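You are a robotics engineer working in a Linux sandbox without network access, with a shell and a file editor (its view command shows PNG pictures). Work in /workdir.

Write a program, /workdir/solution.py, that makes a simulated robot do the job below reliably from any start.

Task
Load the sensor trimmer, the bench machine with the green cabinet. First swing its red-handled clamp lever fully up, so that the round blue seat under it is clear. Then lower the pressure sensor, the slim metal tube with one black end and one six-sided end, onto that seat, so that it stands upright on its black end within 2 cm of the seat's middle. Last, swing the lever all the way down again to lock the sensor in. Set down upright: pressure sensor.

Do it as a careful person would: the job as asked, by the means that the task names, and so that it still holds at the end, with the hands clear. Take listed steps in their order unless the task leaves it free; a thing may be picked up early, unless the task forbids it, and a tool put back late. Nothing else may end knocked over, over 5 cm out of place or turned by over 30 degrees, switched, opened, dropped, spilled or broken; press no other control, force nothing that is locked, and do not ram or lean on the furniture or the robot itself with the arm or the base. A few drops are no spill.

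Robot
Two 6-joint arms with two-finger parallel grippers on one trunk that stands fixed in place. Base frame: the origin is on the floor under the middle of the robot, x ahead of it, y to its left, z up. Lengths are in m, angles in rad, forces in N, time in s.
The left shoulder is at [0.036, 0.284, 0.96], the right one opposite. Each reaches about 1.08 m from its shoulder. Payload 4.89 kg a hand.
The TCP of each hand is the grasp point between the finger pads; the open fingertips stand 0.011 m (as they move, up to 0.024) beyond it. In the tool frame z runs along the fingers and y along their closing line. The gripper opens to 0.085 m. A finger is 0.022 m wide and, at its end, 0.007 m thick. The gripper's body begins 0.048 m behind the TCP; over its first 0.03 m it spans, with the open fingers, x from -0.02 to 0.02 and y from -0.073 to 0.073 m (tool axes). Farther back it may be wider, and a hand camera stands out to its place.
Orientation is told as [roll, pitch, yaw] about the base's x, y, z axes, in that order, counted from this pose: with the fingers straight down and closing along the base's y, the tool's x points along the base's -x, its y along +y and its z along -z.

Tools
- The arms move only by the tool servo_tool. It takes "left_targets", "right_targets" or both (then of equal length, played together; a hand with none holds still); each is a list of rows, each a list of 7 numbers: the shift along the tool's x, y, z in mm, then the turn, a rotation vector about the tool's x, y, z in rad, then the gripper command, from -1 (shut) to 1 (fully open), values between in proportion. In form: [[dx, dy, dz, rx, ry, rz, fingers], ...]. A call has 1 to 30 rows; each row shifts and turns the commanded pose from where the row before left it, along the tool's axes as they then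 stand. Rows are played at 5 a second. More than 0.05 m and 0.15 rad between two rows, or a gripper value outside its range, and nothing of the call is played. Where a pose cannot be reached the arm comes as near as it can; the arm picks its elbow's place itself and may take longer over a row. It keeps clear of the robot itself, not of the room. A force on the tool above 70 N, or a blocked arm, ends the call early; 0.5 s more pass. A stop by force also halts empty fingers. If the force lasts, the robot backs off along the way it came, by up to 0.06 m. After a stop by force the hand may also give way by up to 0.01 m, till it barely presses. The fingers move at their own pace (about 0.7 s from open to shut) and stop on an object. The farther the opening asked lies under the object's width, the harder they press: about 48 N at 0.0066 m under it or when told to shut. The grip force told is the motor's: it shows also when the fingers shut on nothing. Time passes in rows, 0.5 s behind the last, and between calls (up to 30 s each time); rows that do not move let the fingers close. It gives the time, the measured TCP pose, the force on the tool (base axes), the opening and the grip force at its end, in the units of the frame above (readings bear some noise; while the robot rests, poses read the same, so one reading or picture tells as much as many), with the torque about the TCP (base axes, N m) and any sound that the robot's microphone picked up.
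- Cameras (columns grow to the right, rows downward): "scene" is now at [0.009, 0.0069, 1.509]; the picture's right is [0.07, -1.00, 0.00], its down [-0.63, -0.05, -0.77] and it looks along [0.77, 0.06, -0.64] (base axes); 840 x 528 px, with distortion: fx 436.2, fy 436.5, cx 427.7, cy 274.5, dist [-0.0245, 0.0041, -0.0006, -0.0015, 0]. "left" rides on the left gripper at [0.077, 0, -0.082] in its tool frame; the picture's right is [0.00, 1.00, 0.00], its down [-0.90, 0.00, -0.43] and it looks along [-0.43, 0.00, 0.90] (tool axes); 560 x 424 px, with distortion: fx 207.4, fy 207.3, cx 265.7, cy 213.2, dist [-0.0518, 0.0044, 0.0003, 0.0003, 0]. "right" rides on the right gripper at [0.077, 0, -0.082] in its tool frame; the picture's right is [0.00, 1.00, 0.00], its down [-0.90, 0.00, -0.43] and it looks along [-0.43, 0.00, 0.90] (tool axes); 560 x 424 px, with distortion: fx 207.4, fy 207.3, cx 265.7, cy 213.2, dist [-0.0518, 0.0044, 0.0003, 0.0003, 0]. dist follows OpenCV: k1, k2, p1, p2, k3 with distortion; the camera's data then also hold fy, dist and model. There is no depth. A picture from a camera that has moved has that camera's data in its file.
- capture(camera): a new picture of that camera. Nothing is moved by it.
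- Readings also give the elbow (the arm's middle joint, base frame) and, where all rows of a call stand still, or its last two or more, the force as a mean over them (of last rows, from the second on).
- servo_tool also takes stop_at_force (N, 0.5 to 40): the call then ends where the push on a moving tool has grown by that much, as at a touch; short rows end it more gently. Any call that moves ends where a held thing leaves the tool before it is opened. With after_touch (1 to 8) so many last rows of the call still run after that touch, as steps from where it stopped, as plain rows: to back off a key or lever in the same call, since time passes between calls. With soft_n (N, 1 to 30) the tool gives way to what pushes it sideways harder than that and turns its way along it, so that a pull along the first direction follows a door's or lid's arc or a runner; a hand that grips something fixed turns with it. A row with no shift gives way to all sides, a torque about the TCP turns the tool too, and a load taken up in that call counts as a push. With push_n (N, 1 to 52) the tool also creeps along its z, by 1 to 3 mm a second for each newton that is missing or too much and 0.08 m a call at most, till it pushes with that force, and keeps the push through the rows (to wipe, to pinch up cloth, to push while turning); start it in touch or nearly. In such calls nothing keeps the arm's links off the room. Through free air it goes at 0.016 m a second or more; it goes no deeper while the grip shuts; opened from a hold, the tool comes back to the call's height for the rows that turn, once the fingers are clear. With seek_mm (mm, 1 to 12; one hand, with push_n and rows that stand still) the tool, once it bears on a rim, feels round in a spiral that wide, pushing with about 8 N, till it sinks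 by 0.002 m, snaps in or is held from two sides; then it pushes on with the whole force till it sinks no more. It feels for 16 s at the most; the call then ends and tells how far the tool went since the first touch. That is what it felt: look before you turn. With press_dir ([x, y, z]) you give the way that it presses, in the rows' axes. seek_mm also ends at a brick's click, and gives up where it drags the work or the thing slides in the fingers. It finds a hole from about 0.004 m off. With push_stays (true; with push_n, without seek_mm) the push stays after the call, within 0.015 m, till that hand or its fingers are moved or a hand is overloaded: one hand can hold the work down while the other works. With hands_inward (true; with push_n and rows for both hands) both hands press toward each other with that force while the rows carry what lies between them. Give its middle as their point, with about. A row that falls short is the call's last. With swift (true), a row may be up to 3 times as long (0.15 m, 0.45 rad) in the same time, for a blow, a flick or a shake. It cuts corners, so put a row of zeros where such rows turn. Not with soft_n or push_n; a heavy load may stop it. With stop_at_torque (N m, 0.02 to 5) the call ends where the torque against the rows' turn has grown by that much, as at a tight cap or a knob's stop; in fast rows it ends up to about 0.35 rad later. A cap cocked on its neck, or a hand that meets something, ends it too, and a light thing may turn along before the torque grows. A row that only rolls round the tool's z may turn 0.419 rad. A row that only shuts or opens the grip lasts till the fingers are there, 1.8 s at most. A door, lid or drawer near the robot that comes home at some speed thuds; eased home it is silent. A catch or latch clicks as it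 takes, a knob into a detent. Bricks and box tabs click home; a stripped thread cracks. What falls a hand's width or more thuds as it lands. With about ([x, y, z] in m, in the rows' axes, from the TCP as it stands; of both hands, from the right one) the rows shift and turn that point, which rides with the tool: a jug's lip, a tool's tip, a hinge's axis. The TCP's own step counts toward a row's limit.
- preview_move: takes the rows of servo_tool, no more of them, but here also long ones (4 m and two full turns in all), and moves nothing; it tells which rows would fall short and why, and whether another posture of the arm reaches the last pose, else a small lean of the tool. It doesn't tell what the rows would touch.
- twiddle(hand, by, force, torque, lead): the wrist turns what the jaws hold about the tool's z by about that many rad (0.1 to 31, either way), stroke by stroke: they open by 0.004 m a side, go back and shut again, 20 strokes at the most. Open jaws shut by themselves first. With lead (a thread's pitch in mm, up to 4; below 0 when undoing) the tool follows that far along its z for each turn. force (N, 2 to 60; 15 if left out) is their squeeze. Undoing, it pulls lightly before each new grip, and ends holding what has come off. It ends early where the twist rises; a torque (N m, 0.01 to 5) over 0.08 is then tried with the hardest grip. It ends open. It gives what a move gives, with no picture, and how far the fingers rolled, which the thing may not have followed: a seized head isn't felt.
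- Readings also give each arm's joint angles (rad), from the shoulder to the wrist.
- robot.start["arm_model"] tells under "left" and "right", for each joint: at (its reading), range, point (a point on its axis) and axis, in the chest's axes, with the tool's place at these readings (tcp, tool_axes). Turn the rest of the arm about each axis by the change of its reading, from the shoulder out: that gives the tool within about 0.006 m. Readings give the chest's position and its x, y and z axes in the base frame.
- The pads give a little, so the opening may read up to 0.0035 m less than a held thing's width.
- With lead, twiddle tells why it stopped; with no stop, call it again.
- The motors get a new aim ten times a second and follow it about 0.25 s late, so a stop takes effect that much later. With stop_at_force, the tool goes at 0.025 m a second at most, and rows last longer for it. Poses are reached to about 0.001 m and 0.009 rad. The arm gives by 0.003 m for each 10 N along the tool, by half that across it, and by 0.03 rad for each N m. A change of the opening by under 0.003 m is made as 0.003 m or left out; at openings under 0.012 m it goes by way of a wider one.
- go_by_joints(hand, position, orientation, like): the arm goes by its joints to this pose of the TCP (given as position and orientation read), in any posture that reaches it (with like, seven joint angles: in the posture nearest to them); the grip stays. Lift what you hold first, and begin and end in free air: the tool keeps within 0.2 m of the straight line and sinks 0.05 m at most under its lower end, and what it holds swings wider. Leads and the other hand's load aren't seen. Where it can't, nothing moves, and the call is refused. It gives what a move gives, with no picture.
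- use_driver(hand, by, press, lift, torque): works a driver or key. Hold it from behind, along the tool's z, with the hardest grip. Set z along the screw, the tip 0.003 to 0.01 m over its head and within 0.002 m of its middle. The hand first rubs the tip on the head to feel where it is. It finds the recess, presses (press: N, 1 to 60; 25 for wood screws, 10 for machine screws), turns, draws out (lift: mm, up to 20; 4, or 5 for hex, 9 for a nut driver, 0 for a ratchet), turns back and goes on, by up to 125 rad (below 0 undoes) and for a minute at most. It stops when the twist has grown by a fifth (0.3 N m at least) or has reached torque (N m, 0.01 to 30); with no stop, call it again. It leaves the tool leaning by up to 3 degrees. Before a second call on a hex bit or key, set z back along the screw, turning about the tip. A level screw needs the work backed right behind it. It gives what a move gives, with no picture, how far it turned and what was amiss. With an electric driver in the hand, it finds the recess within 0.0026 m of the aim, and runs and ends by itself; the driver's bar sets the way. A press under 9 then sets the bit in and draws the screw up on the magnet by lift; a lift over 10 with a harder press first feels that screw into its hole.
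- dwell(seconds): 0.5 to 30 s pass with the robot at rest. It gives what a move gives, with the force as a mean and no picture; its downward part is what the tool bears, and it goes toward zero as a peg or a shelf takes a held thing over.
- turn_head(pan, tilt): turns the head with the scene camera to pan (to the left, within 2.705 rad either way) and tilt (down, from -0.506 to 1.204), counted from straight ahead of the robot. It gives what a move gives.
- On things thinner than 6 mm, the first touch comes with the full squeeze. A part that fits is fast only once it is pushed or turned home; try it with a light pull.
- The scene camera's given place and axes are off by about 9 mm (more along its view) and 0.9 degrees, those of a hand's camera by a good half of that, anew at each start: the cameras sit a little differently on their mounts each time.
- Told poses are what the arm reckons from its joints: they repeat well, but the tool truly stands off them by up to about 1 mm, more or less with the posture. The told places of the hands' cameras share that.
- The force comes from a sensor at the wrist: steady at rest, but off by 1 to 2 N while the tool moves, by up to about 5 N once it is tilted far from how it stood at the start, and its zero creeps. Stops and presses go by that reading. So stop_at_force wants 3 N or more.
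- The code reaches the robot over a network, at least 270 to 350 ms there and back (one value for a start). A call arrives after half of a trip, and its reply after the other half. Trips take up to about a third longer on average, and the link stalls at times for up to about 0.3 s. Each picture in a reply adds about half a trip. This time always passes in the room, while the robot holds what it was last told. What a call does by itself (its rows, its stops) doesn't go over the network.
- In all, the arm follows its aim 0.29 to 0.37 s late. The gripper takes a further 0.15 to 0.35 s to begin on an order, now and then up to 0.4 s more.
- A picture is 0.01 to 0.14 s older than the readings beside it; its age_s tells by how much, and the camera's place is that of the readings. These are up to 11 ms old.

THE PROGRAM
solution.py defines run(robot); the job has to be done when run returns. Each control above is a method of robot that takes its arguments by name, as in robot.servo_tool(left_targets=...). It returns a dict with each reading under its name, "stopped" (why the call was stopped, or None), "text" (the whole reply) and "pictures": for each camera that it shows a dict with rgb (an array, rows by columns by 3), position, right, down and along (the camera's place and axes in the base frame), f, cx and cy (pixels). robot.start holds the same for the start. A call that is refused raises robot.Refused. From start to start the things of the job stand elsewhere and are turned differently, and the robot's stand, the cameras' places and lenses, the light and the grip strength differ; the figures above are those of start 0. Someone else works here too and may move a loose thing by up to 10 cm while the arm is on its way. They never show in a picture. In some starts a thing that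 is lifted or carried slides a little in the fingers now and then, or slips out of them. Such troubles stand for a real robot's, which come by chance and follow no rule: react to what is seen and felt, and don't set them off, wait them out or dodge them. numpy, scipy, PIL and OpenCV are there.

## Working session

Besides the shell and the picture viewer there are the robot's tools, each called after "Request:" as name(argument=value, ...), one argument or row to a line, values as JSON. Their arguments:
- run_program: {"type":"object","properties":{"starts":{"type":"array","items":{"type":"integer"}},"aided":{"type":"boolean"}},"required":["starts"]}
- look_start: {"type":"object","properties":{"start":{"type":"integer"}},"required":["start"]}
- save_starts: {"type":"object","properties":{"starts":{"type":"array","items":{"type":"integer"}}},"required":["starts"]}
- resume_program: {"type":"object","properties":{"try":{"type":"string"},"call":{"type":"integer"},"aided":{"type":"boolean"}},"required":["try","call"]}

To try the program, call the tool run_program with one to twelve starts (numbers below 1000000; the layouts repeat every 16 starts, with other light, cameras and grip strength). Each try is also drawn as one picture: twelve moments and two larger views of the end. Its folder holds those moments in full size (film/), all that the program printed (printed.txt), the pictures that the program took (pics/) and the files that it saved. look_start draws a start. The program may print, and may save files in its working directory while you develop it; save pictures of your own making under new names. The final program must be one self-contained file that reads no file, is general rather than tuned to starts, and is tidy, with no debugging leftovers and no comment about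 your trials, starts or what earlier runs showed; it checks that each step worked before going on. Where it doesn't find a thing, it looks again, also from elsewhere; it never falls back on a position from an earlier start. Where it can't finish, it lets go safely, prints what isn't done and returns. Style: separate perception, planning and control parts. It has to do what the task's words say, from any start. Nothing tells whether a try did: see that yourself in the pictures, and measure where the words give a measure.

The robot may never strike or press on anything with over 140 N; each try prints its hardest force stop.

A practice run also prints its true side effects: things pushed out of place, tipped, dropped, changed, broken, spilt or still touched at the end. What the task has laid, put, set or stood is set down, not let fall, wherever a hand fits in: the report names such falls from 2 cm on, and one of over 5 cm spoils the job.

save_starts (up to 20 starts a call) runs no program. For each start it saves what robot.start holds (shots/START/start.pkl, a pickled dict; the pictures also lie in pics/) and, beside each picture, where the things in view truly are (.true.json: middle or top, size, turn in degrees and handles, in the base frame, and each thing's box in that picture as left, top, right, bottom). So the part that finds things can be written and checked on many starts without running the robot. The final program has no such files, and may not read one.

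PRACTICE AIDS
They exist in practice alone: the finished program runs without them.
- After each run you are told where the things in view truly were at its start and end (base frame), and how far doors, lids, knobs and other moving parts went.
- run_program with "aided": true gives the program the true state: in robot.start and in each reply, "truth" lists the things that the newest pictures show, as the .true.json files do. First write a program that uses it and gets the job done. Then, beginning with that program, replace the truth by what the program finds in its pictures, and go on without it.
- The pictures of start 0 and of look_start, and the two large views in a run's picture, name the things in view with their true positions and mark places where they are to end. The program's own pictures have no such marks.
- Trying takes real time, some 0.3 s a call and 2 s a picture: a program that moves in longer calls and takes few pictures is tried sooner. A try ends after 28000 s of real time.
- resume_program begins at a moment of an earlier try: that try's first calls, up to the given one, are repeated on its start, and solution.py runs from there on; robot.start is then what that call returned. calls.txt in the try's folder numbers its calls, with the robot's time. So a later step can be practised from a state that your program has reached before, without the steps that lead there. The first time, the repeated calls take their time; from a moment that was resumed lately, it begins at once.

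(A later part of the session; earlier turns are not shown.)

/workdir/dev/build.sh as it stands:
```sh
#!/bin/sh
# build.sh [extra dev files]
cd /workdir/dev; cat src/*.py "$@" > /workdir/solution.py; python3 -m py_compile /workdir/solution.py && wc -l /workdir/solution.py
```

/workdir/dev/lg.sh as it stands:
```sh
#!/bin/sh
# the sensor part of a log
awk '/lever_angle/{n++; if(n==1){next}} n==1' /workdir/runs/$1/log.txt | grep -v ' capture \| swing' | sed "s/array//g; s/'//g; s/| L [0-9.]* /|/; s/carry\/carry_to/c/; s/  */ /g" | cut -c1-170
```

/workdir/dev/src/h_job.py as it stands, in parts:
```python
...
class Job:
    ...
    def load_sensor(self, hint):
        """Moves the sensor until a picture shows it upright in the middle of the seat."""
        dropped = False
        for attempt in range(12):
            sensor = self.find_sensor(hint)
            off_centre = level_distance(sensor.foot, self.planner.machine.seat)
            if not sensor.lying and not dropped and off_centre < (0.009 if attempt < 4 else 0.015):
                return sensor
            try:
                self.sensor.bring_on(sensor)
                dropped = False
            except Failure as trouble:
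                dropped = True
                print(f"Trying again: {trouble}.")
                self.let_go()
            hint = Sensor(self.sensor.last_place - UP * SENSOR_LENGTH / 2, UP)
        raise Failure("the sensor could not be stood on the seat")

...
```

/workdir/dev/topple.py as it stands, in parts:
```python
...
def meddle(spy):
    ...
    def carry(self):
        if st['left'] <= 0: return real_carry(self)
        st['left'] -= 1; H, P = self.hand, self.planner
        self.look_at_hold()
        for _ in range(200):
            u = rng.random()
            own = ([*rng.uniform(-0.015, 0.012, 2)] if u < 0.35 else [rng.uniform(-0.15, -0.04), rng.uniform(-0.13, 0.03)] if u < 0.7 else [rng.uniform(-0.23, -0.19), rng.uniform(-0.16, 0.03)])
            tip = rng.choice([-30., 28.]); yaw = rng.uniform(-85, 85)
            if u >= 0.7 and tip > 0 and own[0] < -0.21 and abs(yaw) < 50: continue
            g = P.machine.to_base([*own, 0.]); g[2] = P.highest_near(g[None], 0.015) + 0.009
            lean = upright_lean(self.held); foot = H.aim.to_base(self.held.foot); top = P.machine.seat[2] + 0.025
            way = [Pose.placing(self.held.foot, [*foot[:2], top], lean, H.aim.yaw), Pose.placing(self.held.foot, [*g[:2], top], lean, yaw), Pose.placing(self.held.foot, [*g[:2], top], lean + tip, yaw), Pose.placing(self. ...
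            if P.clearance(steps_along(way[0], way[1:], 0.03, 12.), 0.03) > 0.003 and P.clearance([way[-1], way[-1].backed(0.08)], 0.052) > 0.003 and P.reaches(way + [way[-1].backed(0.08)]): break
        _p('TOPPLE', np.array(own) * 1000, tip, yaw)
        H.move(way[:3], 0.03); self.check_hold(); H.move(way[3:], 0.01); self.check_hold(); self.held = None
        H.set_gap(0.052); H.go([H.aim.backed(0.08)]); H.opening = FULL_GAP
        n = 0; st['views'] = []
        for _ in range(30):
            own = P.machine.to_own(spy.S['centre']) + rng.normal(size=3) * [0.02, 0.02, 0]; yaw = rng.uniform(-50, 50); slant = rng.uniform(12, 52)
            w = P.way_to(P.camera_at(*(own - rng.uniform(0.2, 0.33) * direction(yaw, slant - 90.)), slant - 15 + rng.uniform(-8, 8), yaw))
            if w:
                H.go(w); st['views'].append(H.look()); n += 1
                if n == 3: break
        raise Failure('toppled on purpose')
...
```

```bash
cd /workdir/dev; for r in 010_start17 010_start18; do echo == $r; grep -E "TOPPLE|WRONG|LOADFAIL|find_sensor \(|fit_resting|Traceback|left the tool" ../runs/$r/log.txt | sed "s/array//g; s/'//g; s/  */ /g" | cut -c1-130; done
```

```text
== 010_start17
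 find_sensor (up, score 3.5, err, ([ 0.7, -0.4, -0.8])) 2.2s
 find_sensor (up, score 8.2, err, ([ 2. , -1. , -0.8])) 0.3s
 fit_resting (up, score 7.6, err, ([ 1. , -0.7, -0.8])) 0.0s
 fit_resting (up, score 6.2, err, ([ 1.7, -1. , -0.8])) 0.0s
 fit_resting (up, score 6.0, err, ([ 1. , -0.7, -0.8])) 0.0s
TOPPLE [0.4 5.4] 28.0 35.528352613684305
46 106s load/carry 18 [ 699.1 -142.1 929.4] F [ 0.2 1.8 -0.6] gap 0.0 ): the held thing left the tool; the commanded | L 88.0 S [-
 find_sensor (lying 166, score 9.5, err, ([ 1.6, -2.5, -0.8])) 1.8s
 find_sensor (lying 166, score 7.9, err, ([ 2.5, -1.8, -0.8])) 0.6s
 fit_resting (lying 166, score 9.8, err, ([ 2.6, -0.5, -0.8])) 0.0s
 fit_resting (lying 168, score 10.3, err, ([ 2.8, -0.9, -0.8])) 0.0s
 fit_resting (lying 168, score 3.9, err, ([ 1. , -1.3, -0.8])) 0.0s
TOPPLE [ -81.7 -111.7] -30.0 63.46058980653723
 find_sensor (lying 65, score 7.5, err, ([ 0.2, -0.8, -0.8])) 1.4s
 fit_resting (lying 66, score 6.8, err, ([-0.5, -0.7, -0.8])) 0.0s
 fit_resting (lying 65, score 5.0, err, ([-0.1, -0.5, -0.8])) 0.0s
 fit_resting (lying 64, score 9.7, err, ([ 0.3, -0.7, -0.8])) 0.0s
 find_sensor (lying 120, score 9.4, err, ([ 2.2, -2.1, -0.8])) 1.5s
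 fit_resting (lying 115, score 5.4, err, ([ 4.6, -1.1, -0.8])) 0.1s
 fit_resting (lying 117, score 5.5, err, ([ 3.6, -1.2, -0.8])) 0.1s
 fit_resting (lying 114, score -0.0, err, ([ 4.4, 0.4, -0.8])) 0.1s
TOPPLE [-132.5 -76.3] -30.0 40.32660176379213
 find_sensor (lying 49, score 10.0, err, ([ 1.1, -1.4, -0.8])) 1.7s
 fit_resting (lying 54, score 8.1, err, ([-1. , -0.5, -0.8])) 0.0s
 fit_resting (lying 52, score 5.3, err, ([-0.6, -0.7, -0.8])) 0.0s
 fit_resting (lying 50, score 10.7, err, ([-0.1, -1.2, -0.8])) 0.0s
 find_sensor (lying 121, score 7.8, err, ([ 1.2, -1.5, -0.8])) 1.6s
 fit_resting (lying 119, score 5.9, err, ([ 3.6, -2. , -0.8])) 0.1s
 fit_resting (lying 118, score 6.4, err, ([ 3.3, -1.4, -0.8])) 0.0s
 fit_resting (lying 124, score -0.2, err, ([ 0.2, -1.7, -0.8])) 0.0s
133 320s load/feel 30 [787. -69. 918.6] F [ 0.7 1.5 -0.7] gap 0.0 d): the held thing left the tool; the commanded | L 88.0 S [-72.
 find_sensor (lying 34, score 10.6, err, ([ 1.1, -1.5, -0.8])) 2.0s
 fit_resting (lying 33, score 5.4, err, ([ 0.7, -2. , -0.8])) 0.0s
 fit_resting (lying 34, score 6.9, err, ([ 0.6, -2.4, -0.8])) 0.1s
 fit_resting (lying 34, score 8.8, err, ([ 1. , -1.2, -0.8])) 0.0s
146 351s load/feel 23 [818.7 -49.8 898.4] F [ 0. 0.2 -0.1] gap 0.0 ): the held thing left the tool; the commanded | L 88.0 S [-72.
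 find_sensor (lying 30, score 9.7, err, ([ 0.5, -1.1, -0.8])) 1.5s
 fit_resting (lying 28, score 7.0, err, ([ 0.9, -1.6, -0.8])) 0.0s
 fit_resting (lying 28, score 7.0, err, ([ 0.6, -1.9, -0.8])) 0.0s
 fit_resting (lying 30, score 9.6, err, ([-0.6, -1.4, -0.8])) 0.0s
159 384s load/feel 24 [797.7 -70.3 904.2] F [-0.3 -0.2 0.5] gap 0.0 d): the held thing left the tool; the commanded | L 88.0 S [-1
 find_sensor (lying 102, score 7.2, err, ([ 0.6, -1.4, -0.8])) 1.4s
 find_sensor (lying 102, score 7.9, err, ([ 0.9, -1.7, -0.8])) 1.5s
 fit_resting (lying 102, score 6.3, err, ([ 1.6, -2.4, -0.8])) 0.1s
 fit_resting (lying 99, score 4.9, err, ([ 2.8, -1.7, -0.8])) 0.1s
 fit_resting (lying 101, score 0.1, err, ([ 1. , -1.1, -0.8])) 0.0s
TOPPLE [-202.5 -71.2] 28.0 -77.94489766042052
 find_sensor (lying 94, score 1.1, err, ([-1.8, -2.4, -0.8])) 1.3s
 fit_resting (lying 93, score 0.1, err, ([-2.9, -0.4, -0.8])) 0.1s
 fit_resting (lying 96, score 0.9, err, ([-0.8, -1.7, -0.8])) 0.1s
 fit_resting (lying 104, score 7.0, err, ([ 1.2, -1.3, -0.8])) 0.1s
 find_sensor (lying 121, score 7.3, err, ([ 1.7, -2.7, -0.8])) 1.2s
 fit_resting (lying 118, score 6.2, err, ([ 3.3, -1.9, -0.8])) 0.0s
 fit_resting (lying 118, score 5.7, err, ([ 3.2, -1.6, -0.8])) 0.0s
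 fit_resting (lying 123, score 1.0, err, ([ 0.3, -1.7, -0.8])) 0.0s
 find_sensor (up, score 8.0, err, ([ 0.8, -0.9, -0.8])) 0.2s
 fit_resting (up, score 3.3, err, ([-0.2, -1.9, -0.8])) 0.0s
== 010_start18
 find_sensor (up, score 3.3, err, ([-1.1, -0.8, -1.5])) 1.9s
 find_sensor (up, score -1.2, err, ([-2.4, -1.3, -1.5])) 2.2s
 find_sensor (up, score 7.8, err, ([ 0.1, -1.3, -1.5])) 0.3s
 fit_resting (up, score 8.1, err, ([-1.6, -0.6, -1.5])) 0.0s
 fit_resting (up, score 5.8, err, ([-2.4, -0.8, -1.5])) 0.0s
 fit_resting (up, score 5.9, err, ([-0.9, -0.6, -1.5])) 0.0s
TOPPLE [-221.4 -40.2] -30.0 53.84552402179034
 find_sensor (lying 74, score 9.1, err, ([-0.5, -0.7, -1.5])) 1.2s
 fit_resting (lying 78, score 9.8, err, ([-1.4, -1.2, -1.5])) 0.0s
 fit_resting (lying 78, score 11.9, err, ([-1.6, -0.9, -1.5])) 0.0s
 fit_resting (lying 78, score 9.2, err, ([-1.6, -1.2, -1.5])) 0.0s
 find_sensor (lying 118, score 9.4, err, ([ 0.3, -2.2, -1.5])) 1.4s
 fit_resting (lying 120, score 5.7, err, ([ 0.4, -2.4, -1.5])) 0.0s
 fit_resting (lying 122, score 3.9, err, ([-0.2, -3. , -1.5])) 0.0s
 fit_resting (lying 122, score 1.9, err, ([-0.5, -1.9, -1.5])) 0.0s
TOPPLE [-203.4 -120.7] -30.0 14.740747684803182
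 find_sensor (lying 4, score 11.4, err, ([ -0. , -0.3, -13.5])) 1.4s
WRONG [ -0. -0.3 -13.5] 0.9816271834476639
 fit_resting (lying 2, score 8.2, err, ([ -1.6, -2.1, -13.5])) 0.0s
 fit_resting (lying 2, score 8.9, err, ([ -1.1, -1.5, -13.5])) 0.0s
 fit_resting (lying 2, score 5.6, err, ([ 0.9, -1.5, -13.5])) 0.0s
 find_sensor (lying 119, score 9.2, err, ([ 0.6, -2.1, -1.5])) 1.6s
 fit_resting (lying 116, score 6.0, err, ([ 2.3, -1.7, -1.5])) 0.1s
 fit_resting (lying 120, score 7.0, err, ([ 0.8, -1.8, -1.5])) 0.0s
 fit_resting (lying 124, score 1.6, err, ([-1.1, -2.5, -1.5])) 0.0s
TOPPLE [-208.6 -52.7] -30.0 41.8094377408499
 find_sensor (lying 72, score 9.8, err, ([-1.3, -0.8, -1.5])) 1.1s
 find_sensor (lying 70, score 8.6, err, ([-0.7, -1.7, -1.5])) 1.1s
 fit_resting (lying 71, score 8.3, err, ([-1.1, -1.8, -1.5])) 0.0s
 fit_resting (lying 68, score 7.9, err, ([ 0.3, -1.8, -1.5])) 0.0s
 fit_resting (lying 70, score 7.4, err, ([-1.2, -1.2, -1.5])) 0.0s
 find_sensor (lying 118, score 8.8, err, ([ 0.3, -2.5, -1.5])) 1.3s
 fit_resting (lying 118, score 7.6, err, ([ 1.8, -2.9, -1.5])) 0.0s
 fit_resting (lying 120, score 8.8, err, ([ 1. , -2.5, -1.5])) 0.0s
 fit_resting (lying 124, score 0.5, err, ([-1.3, -3. , -1.5])) 0.0s
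TOPPLE [ -49.8 -126. ] -30.0 -51.15382811893645
 find_sensor (lying -56, score 7.8, err, ([-2.2, -0.7, -1.5])) 1.0s
 fit_resting (lying -60, score 5.5, err, ([-3.9, -1.5, -1.5])) 0.0s
 fit_resting (lying -60, score 4.8, err, ([-3.3, -1.2, -1.5])) 0.0s
 fit_resting (lying -60, score 5.3, err, ([-3.3, -1.7, -1.5])) 0.0s
 find_sensor (lying 119, score 8.3, err, ([ 0.4, -2.4, -1.5])) 1.6s
 fit_resting (lying 117, score 5.9, err, ([ 1.7, -2.8, -1.5])) 0.1s
 fit_resting (lying 119, score 8.0, err, ([ 0.7, -2.5, -1.5])) 0.0s
 fit_resting (lying 120, score 1.1, err, ([ 0. , -2.3, -1.5])) 0.0s
 find_sensor (up, score 7.9, err, ([-0.7, -1.1, -1.5])) 0.2s
 fit_resting (up, score 2.8, err, ([-0.7, -1.1, -1.5])) 0.0s
```

```bash
cd /workdir/dev; sed -i 's/for attempt in range(12):/for attempt in range(24):/' src/h_job.py; ./build.sh
```

```text
1420 /workdir/solution.py
```

Request:
run_program(
  starts=[110],
)

```text
start 110: the program ran to its end; ended at 187 s after 90 calls; force stops 0; side effects: none; picture: runs/011_start110/film.png
truly, at the start (base frame, m): sensor trimmer clamp lever middle [0.816, 0.016, 0.947], turned to -0.0 degrees (shut 0.0, open 88.0); pressure sensor middle [0.64, -0.113, 0.853], turned -22.0 degrees; sensor trimmer nest top [0.84, 0.016, 0.85], turned 0.0 degrees
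truly, at the end (base frame, m): sensor trimmer clamp lever middle [0.816, 0.016, 0.948], turned to 0.2 degrees (shut 0.0, open 88.0); pressure sensor middle [0.84, 0.016, 0.883], turned -23.0 degrees; sensor trimmer nest top [0.84, 0.016, 0.85], turned 0.0 degrees; tray for passed parts middle [0.69, -0.52, 0.845], turned -90.0 degrees
truly, parts that move: sensor trimmer clamp lever turns from 0 (shut) to 88 (open) degrees: -0 at the start, -0 to 88 on the way, 0.2 at the end; capacitor meter start button slides from 0 (shut) to 5 (open) mm: -0 at the start, -0 to -0 on the way, -0 at the end; capacitor meter discharge button slides from 0 (shut) to 5 (open) mm: -0 at the start, -0 to -0 on the way, -0 at the end; sensor trimmer start button slides from 0 (shut) to 5 (open) mm: -0 at the start, -0 to -0 on the way, -0 at the end; sensor trimmer trim switch turns from 0 (shut) to 90 (open) degrees: 0 at the start, 0 to 0 on the way, 0 at the end; sensor trimmer power switch turns from 0 (shut) to 90 (open) degrees: -0 at the start, -0 to -0 on the way, -0 at the end; capacitor meter power switch turns from 0 (shut) to 90 (open) degrees: -0 at the start, -0 to -0 on the way, -0 at the end; electrical bench sensors drawer slides from 0 (shut) to 363 (open) mm: 0 at the start, 0 to 0 on the way, 0 at the end
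Done: the sensor stands on the seat and the lever is down.
```

```bash
cd /workdir/dev; sed -i 's/tip = rng.choice(\[-30., 28.\]); yaw = rng.uniform(-85, 85)/tip = want; yaw = rng.uniform(-70, 70)/; s/^        for _ in range(200):/        want = rng.choice([-30., 26., 26.]); u0 = rng.random()\n        for i in range(200):/; s/            u = rng.random()/            u = u0 * 0.9 if i < 60 else rng.random()\n            if i == 60 and want < 0: want = 26.; u = 0.1/' topple.py; sed -n 10,24p topple.py | cut -c1-150; ./build.sh spy.py topple.py
```

```text
    real_carry = SensorControl.carry
    def carry(self):
        if st['left'] <= 0: return real_carry(self)
        st['left'] -= 1; H, P = self.hand, self.planner
        self.look_at_hold()
        want = rng.choice([-30., 26., 26.]); u0 = rng.random()
        for i in range(200):
            u = u0 * 0.9 if i < 60 else rng.random()
            if i == 60 and want < 0: want = 26.; u = 0.1
            own = ([*rng.uniform(-0.015, 0.012, 2)] if u < 0.35 else [rng.uniform(-0.15, -0.04), rng.uniform(-0.13, 0.03)] if u < 0.7 else [rng.unifor
            tip = want; yaw = rng.uniform(-70, 70)
            if u >= 0.7 and tip > 0 and own[0] < -0.21 and abs(yaw) < 50: continue
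            g = P.machine.to_base([*own, 0.]); g[2] = P.highest_near(g[None], 0.015) + 0.009
            lean = upright_lean(self.held); foot = H.aim.to_base(self.held.foot); top = P.machine.seat[2] + 0.025
            way = [Pose.placing(self.held.foot, [*foot[:2], top], lean, H.aim.yaw), Pose.placing(self.held.foot, [*g[:2], top], lean, yaw), Pose.placi
1530 /workdir/solution.py
```

Request:
run_program(
  starts=[19,22,23,24,25,26],
  aided=true,
)

```text
start 19: the program ran to its end; ended at 525 s after 228 calls; force stops 0; side effects: test capacitor tipped; test capacitor on the floor; test capacitor was pushed out of place; picture: runs/012_start19/film.png
truly, at the start (base frame, m): sensor trimmer clamp lever middle [0.866, 0.066, 0.947], turned to -0.0 degrees (shut 0.0, open 88.0); pressure sensor middle [0.611, -0.162, 0.853], turned 108.0 degrees; sensor trimmer nest top [0.89, 0.066, 0.85], turned 0.0 degrees
truly, at the end (base frame, m): sensor trimmer clamp lever middle [0.866, 0.066, 0.947], turned to 0.0 degrees (shut 0.0, open 88.0); pressure sensor middle [0.892, 0.066, 0.883], turned 112.0 degrees; sensor trimmer nest top [0.89, 0.066, 0.85], turned 0.0 degrees; motor capacitor middle [0.64, 0.454, 0.86], turned -90.0 degrees
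truly, parts that move: sensor trimmer clamp lever turns from 0 (shut) to 88 (open) degrees: -0 at the start, -0 to 88 on the way, 0 at the end; capacitor meter start button slides from 0 (shut) to 5 (open) mm: -0 at the start, -0 to -0 on the way, -0 at the end; capacitor meter discharge button slides from 0 (shut) to 5 (open) mm: -0 at the start, -0 to -0 on the way, -0 at the end; sensor trimmer start button slides from 0 (shut) to 5 (open) mm: -0 at the start, -0 to -0 on the way, -0 at the end; sensor trimmer trim switch turns from 0 (shut) to 90 (open) degrees: 0 at the start, 0 to 0 on the way, 0 at the end; sensor trimmer power switch turns from 0 (shut) to 90 (open) degrees: -0 at the start, -0 to -0 on the way, -0 at the end; capacitor meter power switch turns from 0 (shut) to 90 (open) degrees: -0 at the start, -0 to -0 on the way, -0 at the end; electrical bench sensors drawer slides from 0 (shut) to 363 (open) mm: 0 at the start, 0 to 0 on the way, 0 at the end
Trying again: toppled on purpose.
Trying again: the sensor met something as it was lifted.
Trying again: the sensor met something as it was lifted.
Trying again: the sensor is not in the fingers.
Trying again: the sensor is not in the fingers.
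Trying again: toppled on purpose.
Done: the sensor stands on the seat and the lever is down.

start 22: the program did not end by itself; ended at 3958 s after 1768 calls; force stops 1, the hardest at 83 N; side effects: none; picture: runs/012_start22/film.png
truly, at the start (base frame, m): sensor trimmer clamp lever middle [0.866, -0.034, 0.947], turned to -0.0 degrees (shut 0.0, open 88.0); pressure sensor middle [0.614, -0.282, 0.853], turned 4.0 degrees; sensor trimmer nest top [0.89, -0.034, 0.85], turned 0.0 degrees
truly, at the end (base frame, m): sensor trimmer clamp lever middle [0.947, -0.034, 1.039], turned to 88.0 degrees (shut 0.0, open 88.0); pressure sensor middle [0.868, -0.028, 0.885], turned 154.0 degrees; sensor trimmer nest top [0.89, -0.034, 0.85], turned 0.0 degrees; sensor trimmer start button middle [0.78, -0.275, 0.849], slid to -0.0 (shut 0.0, open 0.005); sensor trimmer trim switch middle [0.9, -0.26, 0.856], turned to 0.0 degrees (shut 0.0, open 90.0); tray for passed parts middle [0.74, -0.57, 0.845], turned -90.0 degrees; electrical bench sensors drawer middle [0.735, -0.51, 0.661], slid to 0.0 (shut 0.0, open 0.363)
truly, parts that move: sensor trimmer clamp lever turns from 0 (shut) to 88 (open) degrees: -0 at the start, -0 to 88 on the way, 88 at the end; capacitor meter start button slides from 0 (shut) to 5 (open) mm: -0 at the start, -0 to -0 on the way, -0 at the end; capacitor meter discharge button slides from 0 (shut) to 5 (open) mm: -0 at the start, -0 to -0 on the way, -0 at the end; sensor trimmer start button slides from 0 (shut) to 5 (open) mm: -0 at the start, -0 to -0 on the way, -0 at the end; sensor trimmer trim switch turns from 0 (shut) to 90 (open) degrees: 0 at the start, 0 to 0 on the way, 0 at the end; sensor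 trimmer power switch turns from 0 (shut) to 90 (open) degrees: -0 at the start, -0 to -0 on the way, -0 at the end; capacitor meter power switch turns from 0 (shut) to 90 (open) degrees: -0 at the start, -0 to -0 on the way, -0 at the end; electrical bench sensors drawer slides from 0 (shut) to 363 (open) mm: 0 at the start, 0 to 0 on the way, 0 at the end
Trying again: toppled on purpose.
Trying again: the sensor is no longer where it was.
Trying again: toppled on purpose.
Trying again: toppled on purpose.
Trying again: toppled on purpose.
Trying again: the sensor is no longer where it was.
Trying again: the sensor is no longer where it was.
Trying again: the sensor is no longer where it was.
Trying again: the sensor is no longer where it was.
Trying again: the sensor is no longer where it was.
Trying again: the sensor is no longer where it was.
Trying again: the sensor is no longer where it was.
Trying again: the sensor is no longer where it was.
Trying again: the sensor is no longer where it was.
Trying again: the sensor is no longer where it was.
Trying again: the sensor is no longer where it was.
Trying again: the sensor is no longer where it was.
Trying again: the sensor is no longer where it was.
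Trying again: the sensor is no longer where it was.
Trying again: the sensor is no longer where it was.
Trying again: the sensor is no longer where it was.
Trying again: the sensor is no longer where it was.
Trying again: the sensor is no longer where it was.
Trying again: the sensor is no longer where it was.
Trying again: the sensor is no longer where it was.
Trying again: the sensor is no longer where it was.
Trying again: the sensor is no longer where it was.
Trying again: the sensor is no longer where it was.
Trying again: the sensor is no longer where it was.
Trying again: the sensor is no longer where it was.
Trying again: the sensor is no longer where it was.
Trying again: the sensor is no longer where it was.
Trying again: the sensor is no longer where it was.
Trying again: the sensor is no longer where it was.
Trying again: the sensor is no longer where it was.
Trying again: the sensor is no longer where it was.
Trying again: the sensor is no longer where it was.

start 23: the program ran to its end; ended at 197 s after 82 calls; force stops 0; side effects: pressed on trimmer with the arm or base; picture: runs/012_start23/film.png
truly, at the start (base frame, m): sensor trimmer clamp lever middle [0.866, 0.016, 0.947], turned to -0.0 degrees (shut 0.0, open 88.0); pressure sensor middle [0.615, -0.202, 0.853], turned 55.0 degrees; sensor trimmer nest top [0.89, 0.016, 0.85], turned 0.0 degrees
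truly, at the end (base frame, m): sensor trimmer clamp lever middle [0.947, 0.016, 1.039], turned to 88.0 degrees (shut 0.0, open 88.0); pressure sensor middle [0.862, 0.057, 0.875], turned 160.0 degrees; sensor trimmer nest top [0.89, 0.016, 0.85], turned 0.0 degrees; sensor trimmer trim switch middle [0.9, -0.21, 0.856], turned to 0.0 degrees (shut 0.0, open 90.0); capacitor meter start button middle [0.78, 0.295, 0.849], slid to -0.0 (shut 0.0, open 0.005); sensor trimmer start button middle [0.78, -0.225, 0.849], slid to -0.0 (shut 0.0, open 0.005); sensor trimmer power switch middle [1.066, -0.215, 0.941], turned to -0.0 degrees (shut 0.0, open 90.0); capacitor meter power switch middle [1.066, 0.305, 0.955], turned to -0.0 degrees (shut 0.0, open 90.0); capacitor meter discharge button middle [0.78, 0.36, 0.849], slid to -0.0 (shut 0.0, open 0.005); motor capacitor middle [0.598, 0.43, 0.86], turned -90.0 degrees; motor capacitor middle [0.598, 0.5, 0.86], turned -90.0 degrees
truly, parts that move: sensor trimmer clamp lever turns from 0 (shut) to 88 (open) degrees: -0 at the start, -0 to 88 on the way, 88 at the end; capacitor meter start button slides from 0 (shut) to 5 (open) mm: -0 at the start, -0 to -0 on the way, -0 at the end; capacitor meter discharge button slides from 0 (shut) to 5 (open) mm: -0 at the start, -0 to -0 on the way, -0 at the end; sensor trimmer start button slides from 0 (shut) to 5 (open) mm: -0 at the start, -0 to -0 on the way, -0 at the end; sensor trimmer trim switch turns from 0 (shut) to 90 (open) degrees: 0 at the start, 0 to 0 on the way, 0 at the end; sensor trimmer power switch turns from 0 (shut) to 90 (open) degrees: -0 at the start, -0 to -0 on the way, -0 at the end; capacitor meter power switch turns from 0 (shut) to 90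 (open) degrees: -0 at the start, -0 to -0 on the way, -0 at the end; electrical bench sensors drawer slides from 0 (shut) to 363 (open) mm: 0 at the start, 0 to 0 on the way, 0 at the end
Trying again: toppled on purpose.
Trying again: the arm falls short.
Trying again: the hand cannot get at the sensor.
Trying again: the hand cannot get at the sensor.
Stopped: row 1 steps farther than a row can; nothing moved. Not done: stand the sensor on the seat; swing the lever down.

start 24: the program ran to its end; ended at 469 s after 201 calls; force stops 0; side effects: none; picture: runs/012_start24/film.png
truly, at the start (base frame, m): sensor trimmer clamp lever middle [0.866, 0.016, 0.947], turned to -0.0 degrees (shut 0.0, open 88.0); pressure sensor middle [0.683, -0.16, 0.853], turned 39.0 degrees; sensor trimmer nest top [0.89, 0.016, 0.85], turned 0.0 degrees; motor capacitor middle [0.64, 0.312, 0.86], turned -90.0 degrees
truly, at the end (base frame, m): sensor trimmer clamp lever middle [0.866, 0.016, 0.948], turned to 0.2 degrees (shut 0.0, open 88.0); pressure sensor middle [0.89, 0.015, 0.883], turned -67.0 degrees; sensor trimmer nest top [0.89, 0.016, 0.85], turned 0.0 degrees; tray for passed parts middle [0.74, -0.52, 0.845], turned -90.0 degrees
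truly, parts that move: sensor trimmer clamp lever turns from 0 (shut) to 88 (open) degrees: -0 at the start, -0 to 88 on the way, 0.2 at the end; capacitor meter start button slides from 0 (shut) to 5 (open) mm: -0 at the start, -0 to -0 on the way, -0 at the end; capacitor meter discharge button slides from 0 (shut) to 5 (open) mm: -0 at the start, -0 to -0 on the way, -0 at the end; sensor trimmer start button slides from 0 (shut) to 5 (open) mm: -0 at the start, -0 to -0 on the way, -0 at the end; sensor trimmer trim switch turns from 0 (shut) to 90 (open) degrees: 0 at the start, 0 to 0 on the way, 0 at the end; sensor trimmer power switch turns from 0 (shut) to 90 (open) degrees: -0 at the start, -0 to -0 on the way, -0 at the end; capacitor meter power switch turns from 0 (shut) to 90 (open) degrees: -0 at the start, -0 to -0 on the way, -0 at the end; electrical bench sensors drawer slides from 0 (shut) to 363 (open) mm: 0 at the start, 0 to 0 on the way, 0 at the end
Trying again: toppled on purpose.
Trying again: toppled on purpose.
Trying again: toppled on purpose.
Trying again: toppled on purpose.
Done: the sensor stands on the seat and the lever is down.

start 25: the program ran to its end; ended at 999 s after 303 calls; force stops 0; side effects: test sensor tipped; picture: runs/012_start25/film.png
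truly, at the start (base frame, m): sensor trimmer clamp lever middle [0.816, 0.066, 0.947], turned to -0.0 degrees (shut 0.0, open 88.0); pressure sensor middle [0.538, 0.193, 0.853], turned 63.0 degrees; sensor trimmer nest top [0.84, 0.066, 0.85], turned 0.0 degrees; motor capacitor middle [0.622, 0.48, 0.86], turned -90.0 degrees
truly, at the end (base frame, m): sensor trimmer clamp lever middle [0.897, 0.066, 1.039], turned to 88.0 degrees (shut 0.0, open 88.0); pressure sensor middle [0.833, 0.119, 0.859], turned -167.0 degrees; sensor trimmer nest top [0.84, 0.066, 0.85], turned 0.0 degrees; capacitor meter start button middle [0.73, 0.345, 0.849], slid to -0.0 (shut 0.0, open 0.005); sensor trimmer trim switch middle [0.85, -0.16, 0.856], turned to 0.0 degrees (shut 0.0, open 90.0); capacitor meter power switch middle [1.016, 0.355, 0.955], turned to -0.0 degrees (shut 0.0, open 90.0); capacitor meter discharge button middle [0.73, 0.41, 0.849], slid to -0.0 (shut 0.0, open 0.005); sensor trimmer start button middle [0.73, -0.175, 0.849], slid to -0.0 (shut 0.0, open 0.005); sensor trimmer power switch middle [1.016, -0.165, 0.941], turned to -0.0 degrees (shut 0.0, open 90.0); motor capacitor middle [0.622, 0.476, 0.86], turned -85.0 degrees
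truly, parts that move: sensor trimmer clamp lever turns from 0 (shut) to 88 (open) degrees: -0 at the start, -0 to 88 on the way, 88 at the end; capacitor meter start button slides from 0 (shut) to 5 (open) mm: -0 at the start, -0 to -0 on the way, -0 at the end; capacitor meter discharge button slides from 0 (shut) to 5 (open) mm: -0 at the start, -0 to -0 on the way, -0 at the end; sensor trimmer start button slides from 0 (shut) to 5 (open) mm: -0 at the start, -0 to -0 on the way, -0 at the end; sensor trimmer trim switch turns from 0 (shut) to 90 (open) degrees: 0 at the start, 0 to 0 on the way, 0 at the end; sensor trimmer power switch turns from 0 (shut) to 90 (open) degrees: -0 at the start, -0 to -0 on the way, -0 at the end; capacitor meter power switch turns from 0 (shut) to 90 (open) degrees: -0 at the start, -0 to -0 on the way, -0 at the end; electrical bench sensors drawer slides from 0 (shut) to 363 (open) mm: 0 at the start, 0 to 0 on the way, 0 at the end
Trying again: toppled on purpose.
Trying again: toppled on purpose.
Trying again: the sensor is not in the fingers.
Trying again: toppled on purpose.
Trying again: the hand cannot get at the sensor.
Trying again: the hand cannot get at the sensor.
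Trying again: the hand cannot get at the sensor.
Trying again: the hand cannot get at the sensor.
Trying again: the hand cannot get at the sensor.
Trying again: the hand cannot get at the sensor.
Trying again: the hand cannot get at the sensor.
Trying again: the hand cannot get at the sensor.
Trying again: the hand cannot get at the sensor.
Trying again: the hand cannot get at the sensor.
Trying again: the hand cannot get at the sensor.
Trying again: the hand cannot get at the sensor.
Trying again: the hand cannot get at the sensor.
Trying again: the hand cannot get at the sensor.
Trying again: the hand cannot get at the sensor.
Trying again: the hand cannot get at the sensor.
Trying again: the hand cannot get at the sensor.
Trying again: the hand cannot get at the sensor.
Trying again: the hand cannot get at the sensor.
Trying again: the hand cannot get at the sensor.
Trying again: the hand cannot get at the sensor.
Trying again: the hand cannot get at the sensor.
Trying again: the hand cannot get at the sensor.
Trying again: the hand cannot get at the sensor.
Trying again: the hand cannot get at the sensor.
Trying again: the hand cannot get at the sensor.
Trying again: the hand cannot get at the sensor.
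Trying again: the hand cannot get at the sensor.
Trying again: the hand cannot get at the sensor.
Trying again: the hand cannot get at the sensor.
Trying again: the hand cannot get at the sensor.
Trying again: the hand cannot get at the sensor.
Trying again: the hand cannot get at the sensor.
Trying again: the hand cannot get at the sensor.
Trying again: the hand cannot get at the sensor.
Trying again: the hand cannot get at the sensor.
Trying again: the hand cannot get at the sensor.
Trying again: the hand cannot get at the sensor.
Trying again: the hand cannot get at the sensor.
Trying again: the hand cannot get at the sensor.
Trying again: the hand cannot get at the sensor.
Trying again: the hand cannot get at the sensor.
Stopped: gave up. Not done: stand the sensor on the seat; swing the lever down.

start 26: the program ran to its end; ended at 462 s after 208 calls; force stops 0; side effects: none; picture: runs/012_start26/film.png
truly, at the start (base frame, m): sensor trimmer clamp lever middle [0.816, 0.066, 0.947], turned to -0.0 degrees (shut 0.0, open 88.0); pressure sensor middle [0.638, -0.094, 0.853], turned 155.0 degrees; sensor trimmer nest top [0.84, 0.066, 0.85], turned 0.0 degrees
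truly, at the end (base frame, m): sensor trimmer clamp lever middle [0.816, 0.066, 0.948], turned to 0.2 degrees (shut 0.0, open 88.0); pressure sensor middle [0.844, 0.066, 0.883], turned 23.0 degrees; sensor trimmer nest top [0.84, 0.066, 0.85], turned 0.0 degrees; motor capacitor middle [0.583, 0.408, 0.86], turned -82.0 degrees; motor capacitor middle [0.59, 0.47, 0.86], turned -90.0 degrees; capacitor meter discharge button middle [0.73, 0.41, 0.849], slid to -0.0 (shut 0.0, open 0.005); capacitor meter start button middle [0.73, 0.345, 0.849], slid to -0.0 (shut 0.0, open 0.005)
truly, parts that move: sensor trimmer clamp lever turns from 0 (shut) to 88 (open) degrees: -0 at the start, -0 to 88 on the way, 0.2 at the end; capacitor meter start button slides from 0 (shut) to 5 (open) mm: -0 at the start, -0 to -0 on the way, -0 at the end; capacitor meter discharge button slides from 0 (shut) to 5 (open) mm: -0 at the start, -0 to -0 on the way, -0 at the end; sensor trimmer start button slides from 0 (shut) to 5 (open) mm: -0 at the start, -0 to -0 on the way, -0 at the end; sensor trimmer trim switch turns from 0 (shut) to 90 (open) degrees: 0 at the start, 0 to 0 on the way, 0 at the end; sensor trimmer power switch turns from 0 (shut) to 90 (open) degrees: -0 at the start, -0 to -0 on the way, -0 at the end; capacitor meter power switch turns from 0 (shut) to 90 (open) degrees: -0 at the start, -0 to -0 on the way, -0 at the end; electrical bench sensors drawer slides from 0 (shut) to 363 (open) mm: 0 at the start, 0 to 0 on the way, 0 at the end
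Trying again: toppled on purpose.
Trying again: toppled on purpose.
Trying again: toppled on purpose.
Trying again: toppled on purpose.
Trying again: the sensor met something as it was lifted.
Done: the sensor stands on the seat and the lever is down.
```

```bash
cd /workdir/dev; ./lg.sh 012_start19 | grep -v "fit_held\|fit_resting\|set_gap" | cut -c1-135 | head -70
```

```text
35 87s load/find/find_sensor/go 12 [ 570.7 -162.9 979.2] F [0.8 1.1 0.2] gap 84.7 |S [-279. -228. 3.] 0
 find_sensor (up, score 5.8, err, ([ 1.4, -1.3, 0.7])) 0.5s
37 90s load/take/go 4 [ 554.8 -163.5 938.8] F [0.9 0.4 0.1] gap 44.0 |S [-279. -228. 3.] 0
39 94s load/take/feel 10 [ 582.6 -163.7 898.1] F [0.5 0.2 0.5] gap 44.0 |S [-279. -228. 3.] 0
41 97s load/take/feel 11 [ 611.5 -163.6 857.7] F [0.8 0. 0.3] gap 44.0 |S [-279. -228. 3.] 0
44 103s load/feel 5 [ 612.7 -163.5 876.1] F [ 2. 0.6 -0.3] gap 24.0 |S [-278. -230. 21.] 1
TOPPLE [-5.1 6. ] 26.0 -53.26498710044696
46 109s load/carry 20 [876.1 83.5 908.7] F [1.2 0.4 0.5] gap 24.0 |S [-13. 16. 54.] 27
47 110s load/carry 2 [878.4 83.4 904.4] F [ 1.8 1.7 -0.1] gap 24.0 |S [-11. 16. 50.] 27
49 113s load/carry/go 3 [834.2 140.1 930.7] F [2.2 0.1 0.7] gap 51.9 thud |S [-61. 20. 4.] 90
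50 116s load/carry/go 8 [776.9 112.5 989.5] F [1.2 0. 0.2] gap 84.7 |S [-61. 20. 4.] 90
52 118s load/carry/go 7 [ 755.6 107.3 1054.5] F [ 0.1 0.4 -0.2] gap 84.7 |S [-61. 20. 4.] 90
54 122s load/carry/go 13 [ 734.4 41.7 1038.3] F [ 0.3 0.5 -0.6] gap 84.7 |S [-61. 20. 4.] 90
57 126s load/find/find_sensor/go 7 [ 837.2 81.3 1026.4] F [ 0.4 -0.3 0.3] gap 84.7 |S [-61. 20. 4.] 90
 find_sensor (lying 87, score 10.5, err, ([-0.4, -1.6, 0.7])) 1.5s
59 130s load/find/find_sensor/go 4 [787.4 83.8 980.6] F [ 0.8 0.5 -0.1] gap 84.7 |S [-61. 20. 4.] 90
 find_sensor (lying 98, score 4.3, err, ([ 0.8, -1. , 0.7])) 1.6s
61 135s load/take/go 7 [830. 84.5 969.7] F [ 0.5 -0.1 0. ] gap 84.7 |S [-61. 20. 4.] 90
63 138s load/take/feel 11 [829.6 84.3 920.4] F [0.3 0.5 0.4] gap 84.7 |S [-61. 20. 4.] 90
65 142s load/take/feel 11 [829.7 84.4 871.1] F [0.3 0.2 0.5] gap 84.7 |S [-61. 20. 4.] 90
68 146s load/feel 30 [830.2 83.7 895.7] F [ 0.3 0.1 -0.2] gap 45.5 : the held thing left the tool; the commanded p |S [-61. 17. 4.] 90
69 148s load/let_go/set_down/feel 12 [830.3 83.9 890. ] F [ 0.2 -0.3 0.6] gap 0.0 : the force on the tool changed by as much as w |S [-
70 151s load/let_go/feel 9 [830.6 83.9 929.3] F [ 0.4 -0.3 0.4] gap 0.0 |S [-61. 17. 4.] 90
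72 157s load/let_go/feel 16 [ 830. 83.8 1009.3] F [-0.2 0.6 -0.4] gap 44.9 |S [-61. 17. 4.] 90
73 159s load/find/find_sensor/go 7 [786.2 83.5 998.5] F [1.2 0.4 1.1] gap 84.7 |S [-61. 17. 4.] 90
 find_sensor (lying 100, score 4.4, err, ([ 1.5, -1.9, 0.7])) 2.3s
75 164s load/take/go 7 [830.5 81.4 969.1] F [ 0.6 0.1 -0.1] gap 84.7 |S [-61. 17. 4.] 90
77 168s load/take/feel 11 [831.8 79.4 919.6] F [0. 0.1 0.6] gap 84.7 |S [-61. 17. 4.] 90
79 171s load/take/feel 11 [830.2 81.1 870.1] F [0. 0.5 0.6] gap 84.7 |S [-61. 17. 4.] 90
82 177s load/feel 30 [824.8 65.6 905.3] F [0.5 0.3 0. ] gap 45.5 ): the held thing left the tool; the commanded |S [-56. 2. 4.] 90
83 180s load/let_go/set_down/feel 15 [825.1 65.8 890. ] F [-1.2 0.4 1.5] gap 0.0 : the force on the tool changed by as much as w |S [-5
84 182s load/let_go/feel 9 [824.6 65.5 929.7] F [ 0.6 0.2 -0.3] gap 0.0 |S [-56. 2. 4.] 90
86 188s load/let_go/feel 17 [ 824.6 65.5 1009.6] F [ 0.1 -0.3 -0.7] gap 44.9 |S [-56. 2. 4.] 90
87 191s load/find/find_sensor/go 7 [781.8 66.1 999. ] F [0.6 0.4 0.1] gap 84.7 |S [-56. 2. 4.] 90
 find_sensor (lying 106, score 8.9, err, ([ 1.6, -2. , 0.7])) 1.8s
89 196s load/take/go 8 [835.6 66.4 968.4] F [ 0.7 0.8 -0.2] gap 84.7 |S [-56. 2. 4.] 90
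91 200s load/take/feel 11 [835.3 67. 919.2] F [ 0.3 -0.1 0.2] gap 84.7 |S [-56. 2. 4.] 90
93 203s load/take/feel 11 [835.4 67. 869.4] F [ 0.4 0.4 -0.2] gap 84.7 |S [-56. 2. 4.] 90
96 213s load/feel 29 [790.3 -24.5 905.5] F [ 0.6 0.1 -1.1] gap 66.0 |S [-101. -91. 39.] 90
97 216s load/set_down/feel 16 [790.1 -24.5 870.1] F [-0.2 0.8 1.2] gap 66.0 ): the force on the tool changed by as much as |S [-101. -9
99 220s load/set_down/go 6 [790.4 -25. 950.5] F [-0.3 -0.4 0.4] gap 84.7 |S [-101. -92. 4.] 90
100 223s load/find/find_sensor/go 9 [748.8 -24.6 980.7] F [0.5 0.6 0.1] gap 84.7 |S [-101. -92. 4.] 90
 find_sensor (lying 118, score 7.0, err, ([ 1.9, -1.6, 0.7])) 1.8s
102 232s load/take/go 26 [750.9 46.2 933.2] F [1.4 0.3 1. ] gap 49.9 |S [-101. -92. 4.] 90
104 235s load/take/feel 10 [766.7 15. 900.9] F [1.5 0.7 0.8] gap 49.9 |S [-101. -92. 4.] 90
106 239s load/take/feel 10 [785.3 -17.1 868.7] F [1.1 0.8 1.6] gap 49.9 |S [-101. -92. 4.] 90
109 248s load/feel 30 [787. -19.6 919.3] F [ 0.2 0.5 -0.3] gap 24.0 |S [-91. -80. 54.] 24
110 250s load/feel 6 [787.2 -19.7 919.4] F [ 0.6 0.5 -0.3] gap 24.4 |S [-93. -86. 26.] 8
TOPPLE [ 9.8 10.6] 26.0 -31.37687114759342
112 254s load/carry 13 [886.4 85.8 948.4] F [1. 0.3 0.2] gap 0.0 ): the held thing left the tool; the commanded |S [ 32. 181. -17.] 90
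113 257s load/let_go/feel 9 [886.5 85.8 988. ] F [0.8 0.5 0.4] gap 0.0 |S [ 32. 182. -18.] 90
115 262s load/find/find_sensor/go 8 [ 855.4 78. 1030.8] F [0.5 0.4 0.3] gap 85.1 |S [ 32. 182. -18.] 90
 find_sensor (lying -101, score 4.8, err, ([1.3, 1.7, 0.7])) 1.7s
117 266s load/find/find_sensor/go 7 [882.2 249.5 957.7] F [ 0.5 -0.3 0.1] gap 85.1 |S [ 32. 182. -18.] 90
 find_sensor (lying -93, score 9.8, err, ([-0.4, 0. , 0.7])) 1.9s
119 279s load/take/go 19 [921.7 247.9 947.3] F [0.7 0.2 0.4] gap 44.0 |S [ 32. 182. -18.] 90
121 282s load/take/feel 11 [920.9 246. 898.1] F [0.4 0.8 0.7] gap 44.0 |S [ 32. 182. -18.] 90
123 286s load/take/feel 11 [919.2 247.3 848.2] F [0. 0.2 0.7] gap 44.0 |S [ 32. 182. -18.] 90
126 295s load/feel 30 [882.9 167.7 905.8] F [ 0.5 0.1 -0.4] gap 24.0 |S [ -6. 101. 40.] 90
127 302s load/feel 30 [818.6 33.4 905.4] F [ 0.4 0.3 -0.1] gap 24.0 |S [-71. -33. 39.] 90
128 306s load/feel 13 [790.7 -25.3 905.4] F [ 0. 0.3 -0.4] gap 24.0 |S [-99. -91. 39.] 90
129 310s load/set_down/feel 16 [790.6 -25. 870. ] F [0.3 0. 1.1] gap 24.0 ): the force on the tool changed by as much as |S [-99. -91. 
131 313s load/set_down/go 6 [790.8 -25.3 949.6] F [-0.2 -0.3 -0.4] gap 51.7 |S [-99. -91. 4.] 90
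132 318s load/find/find_sensor/go 18 [749.4 -25.1 979.5] F [0.6 0. 0.6] gap 85.1 |S [-99. -91. 4.] 90
 find_sensor (lying 89, score 8.1, err, ([ 1.5, -1.4, 0.7])) 1.5s
134 326s load/take/go 22 [794.5 58.6 934.4] F [1.1 0.3 1.9] gap 50.4 |S [-99. -91. 4.] 90
136 329s load/take/feel 10 [793. 21.5 902.4] F [1.2 0.7 1. ] gap 50.4 |S [-99. -91. 4.] 90
138 332s load/take/feel 11 [792.4 -16.5 870.7] F [1.5 0.6 1.2] gap 50.4 |S [-99. -91. 4.] 90
141 342s load/feel 30 [793.2 -17.7 921.2] F [-0.2 0.4 -0.9] gap 24.0 |S [-83. -81. 59.] 12
142 344s load/feel 3 [792.7 -17.7 921.7] F [0.9 1.4 0.2] gap 24.0 |S [-80. -84. 25.] 1
```

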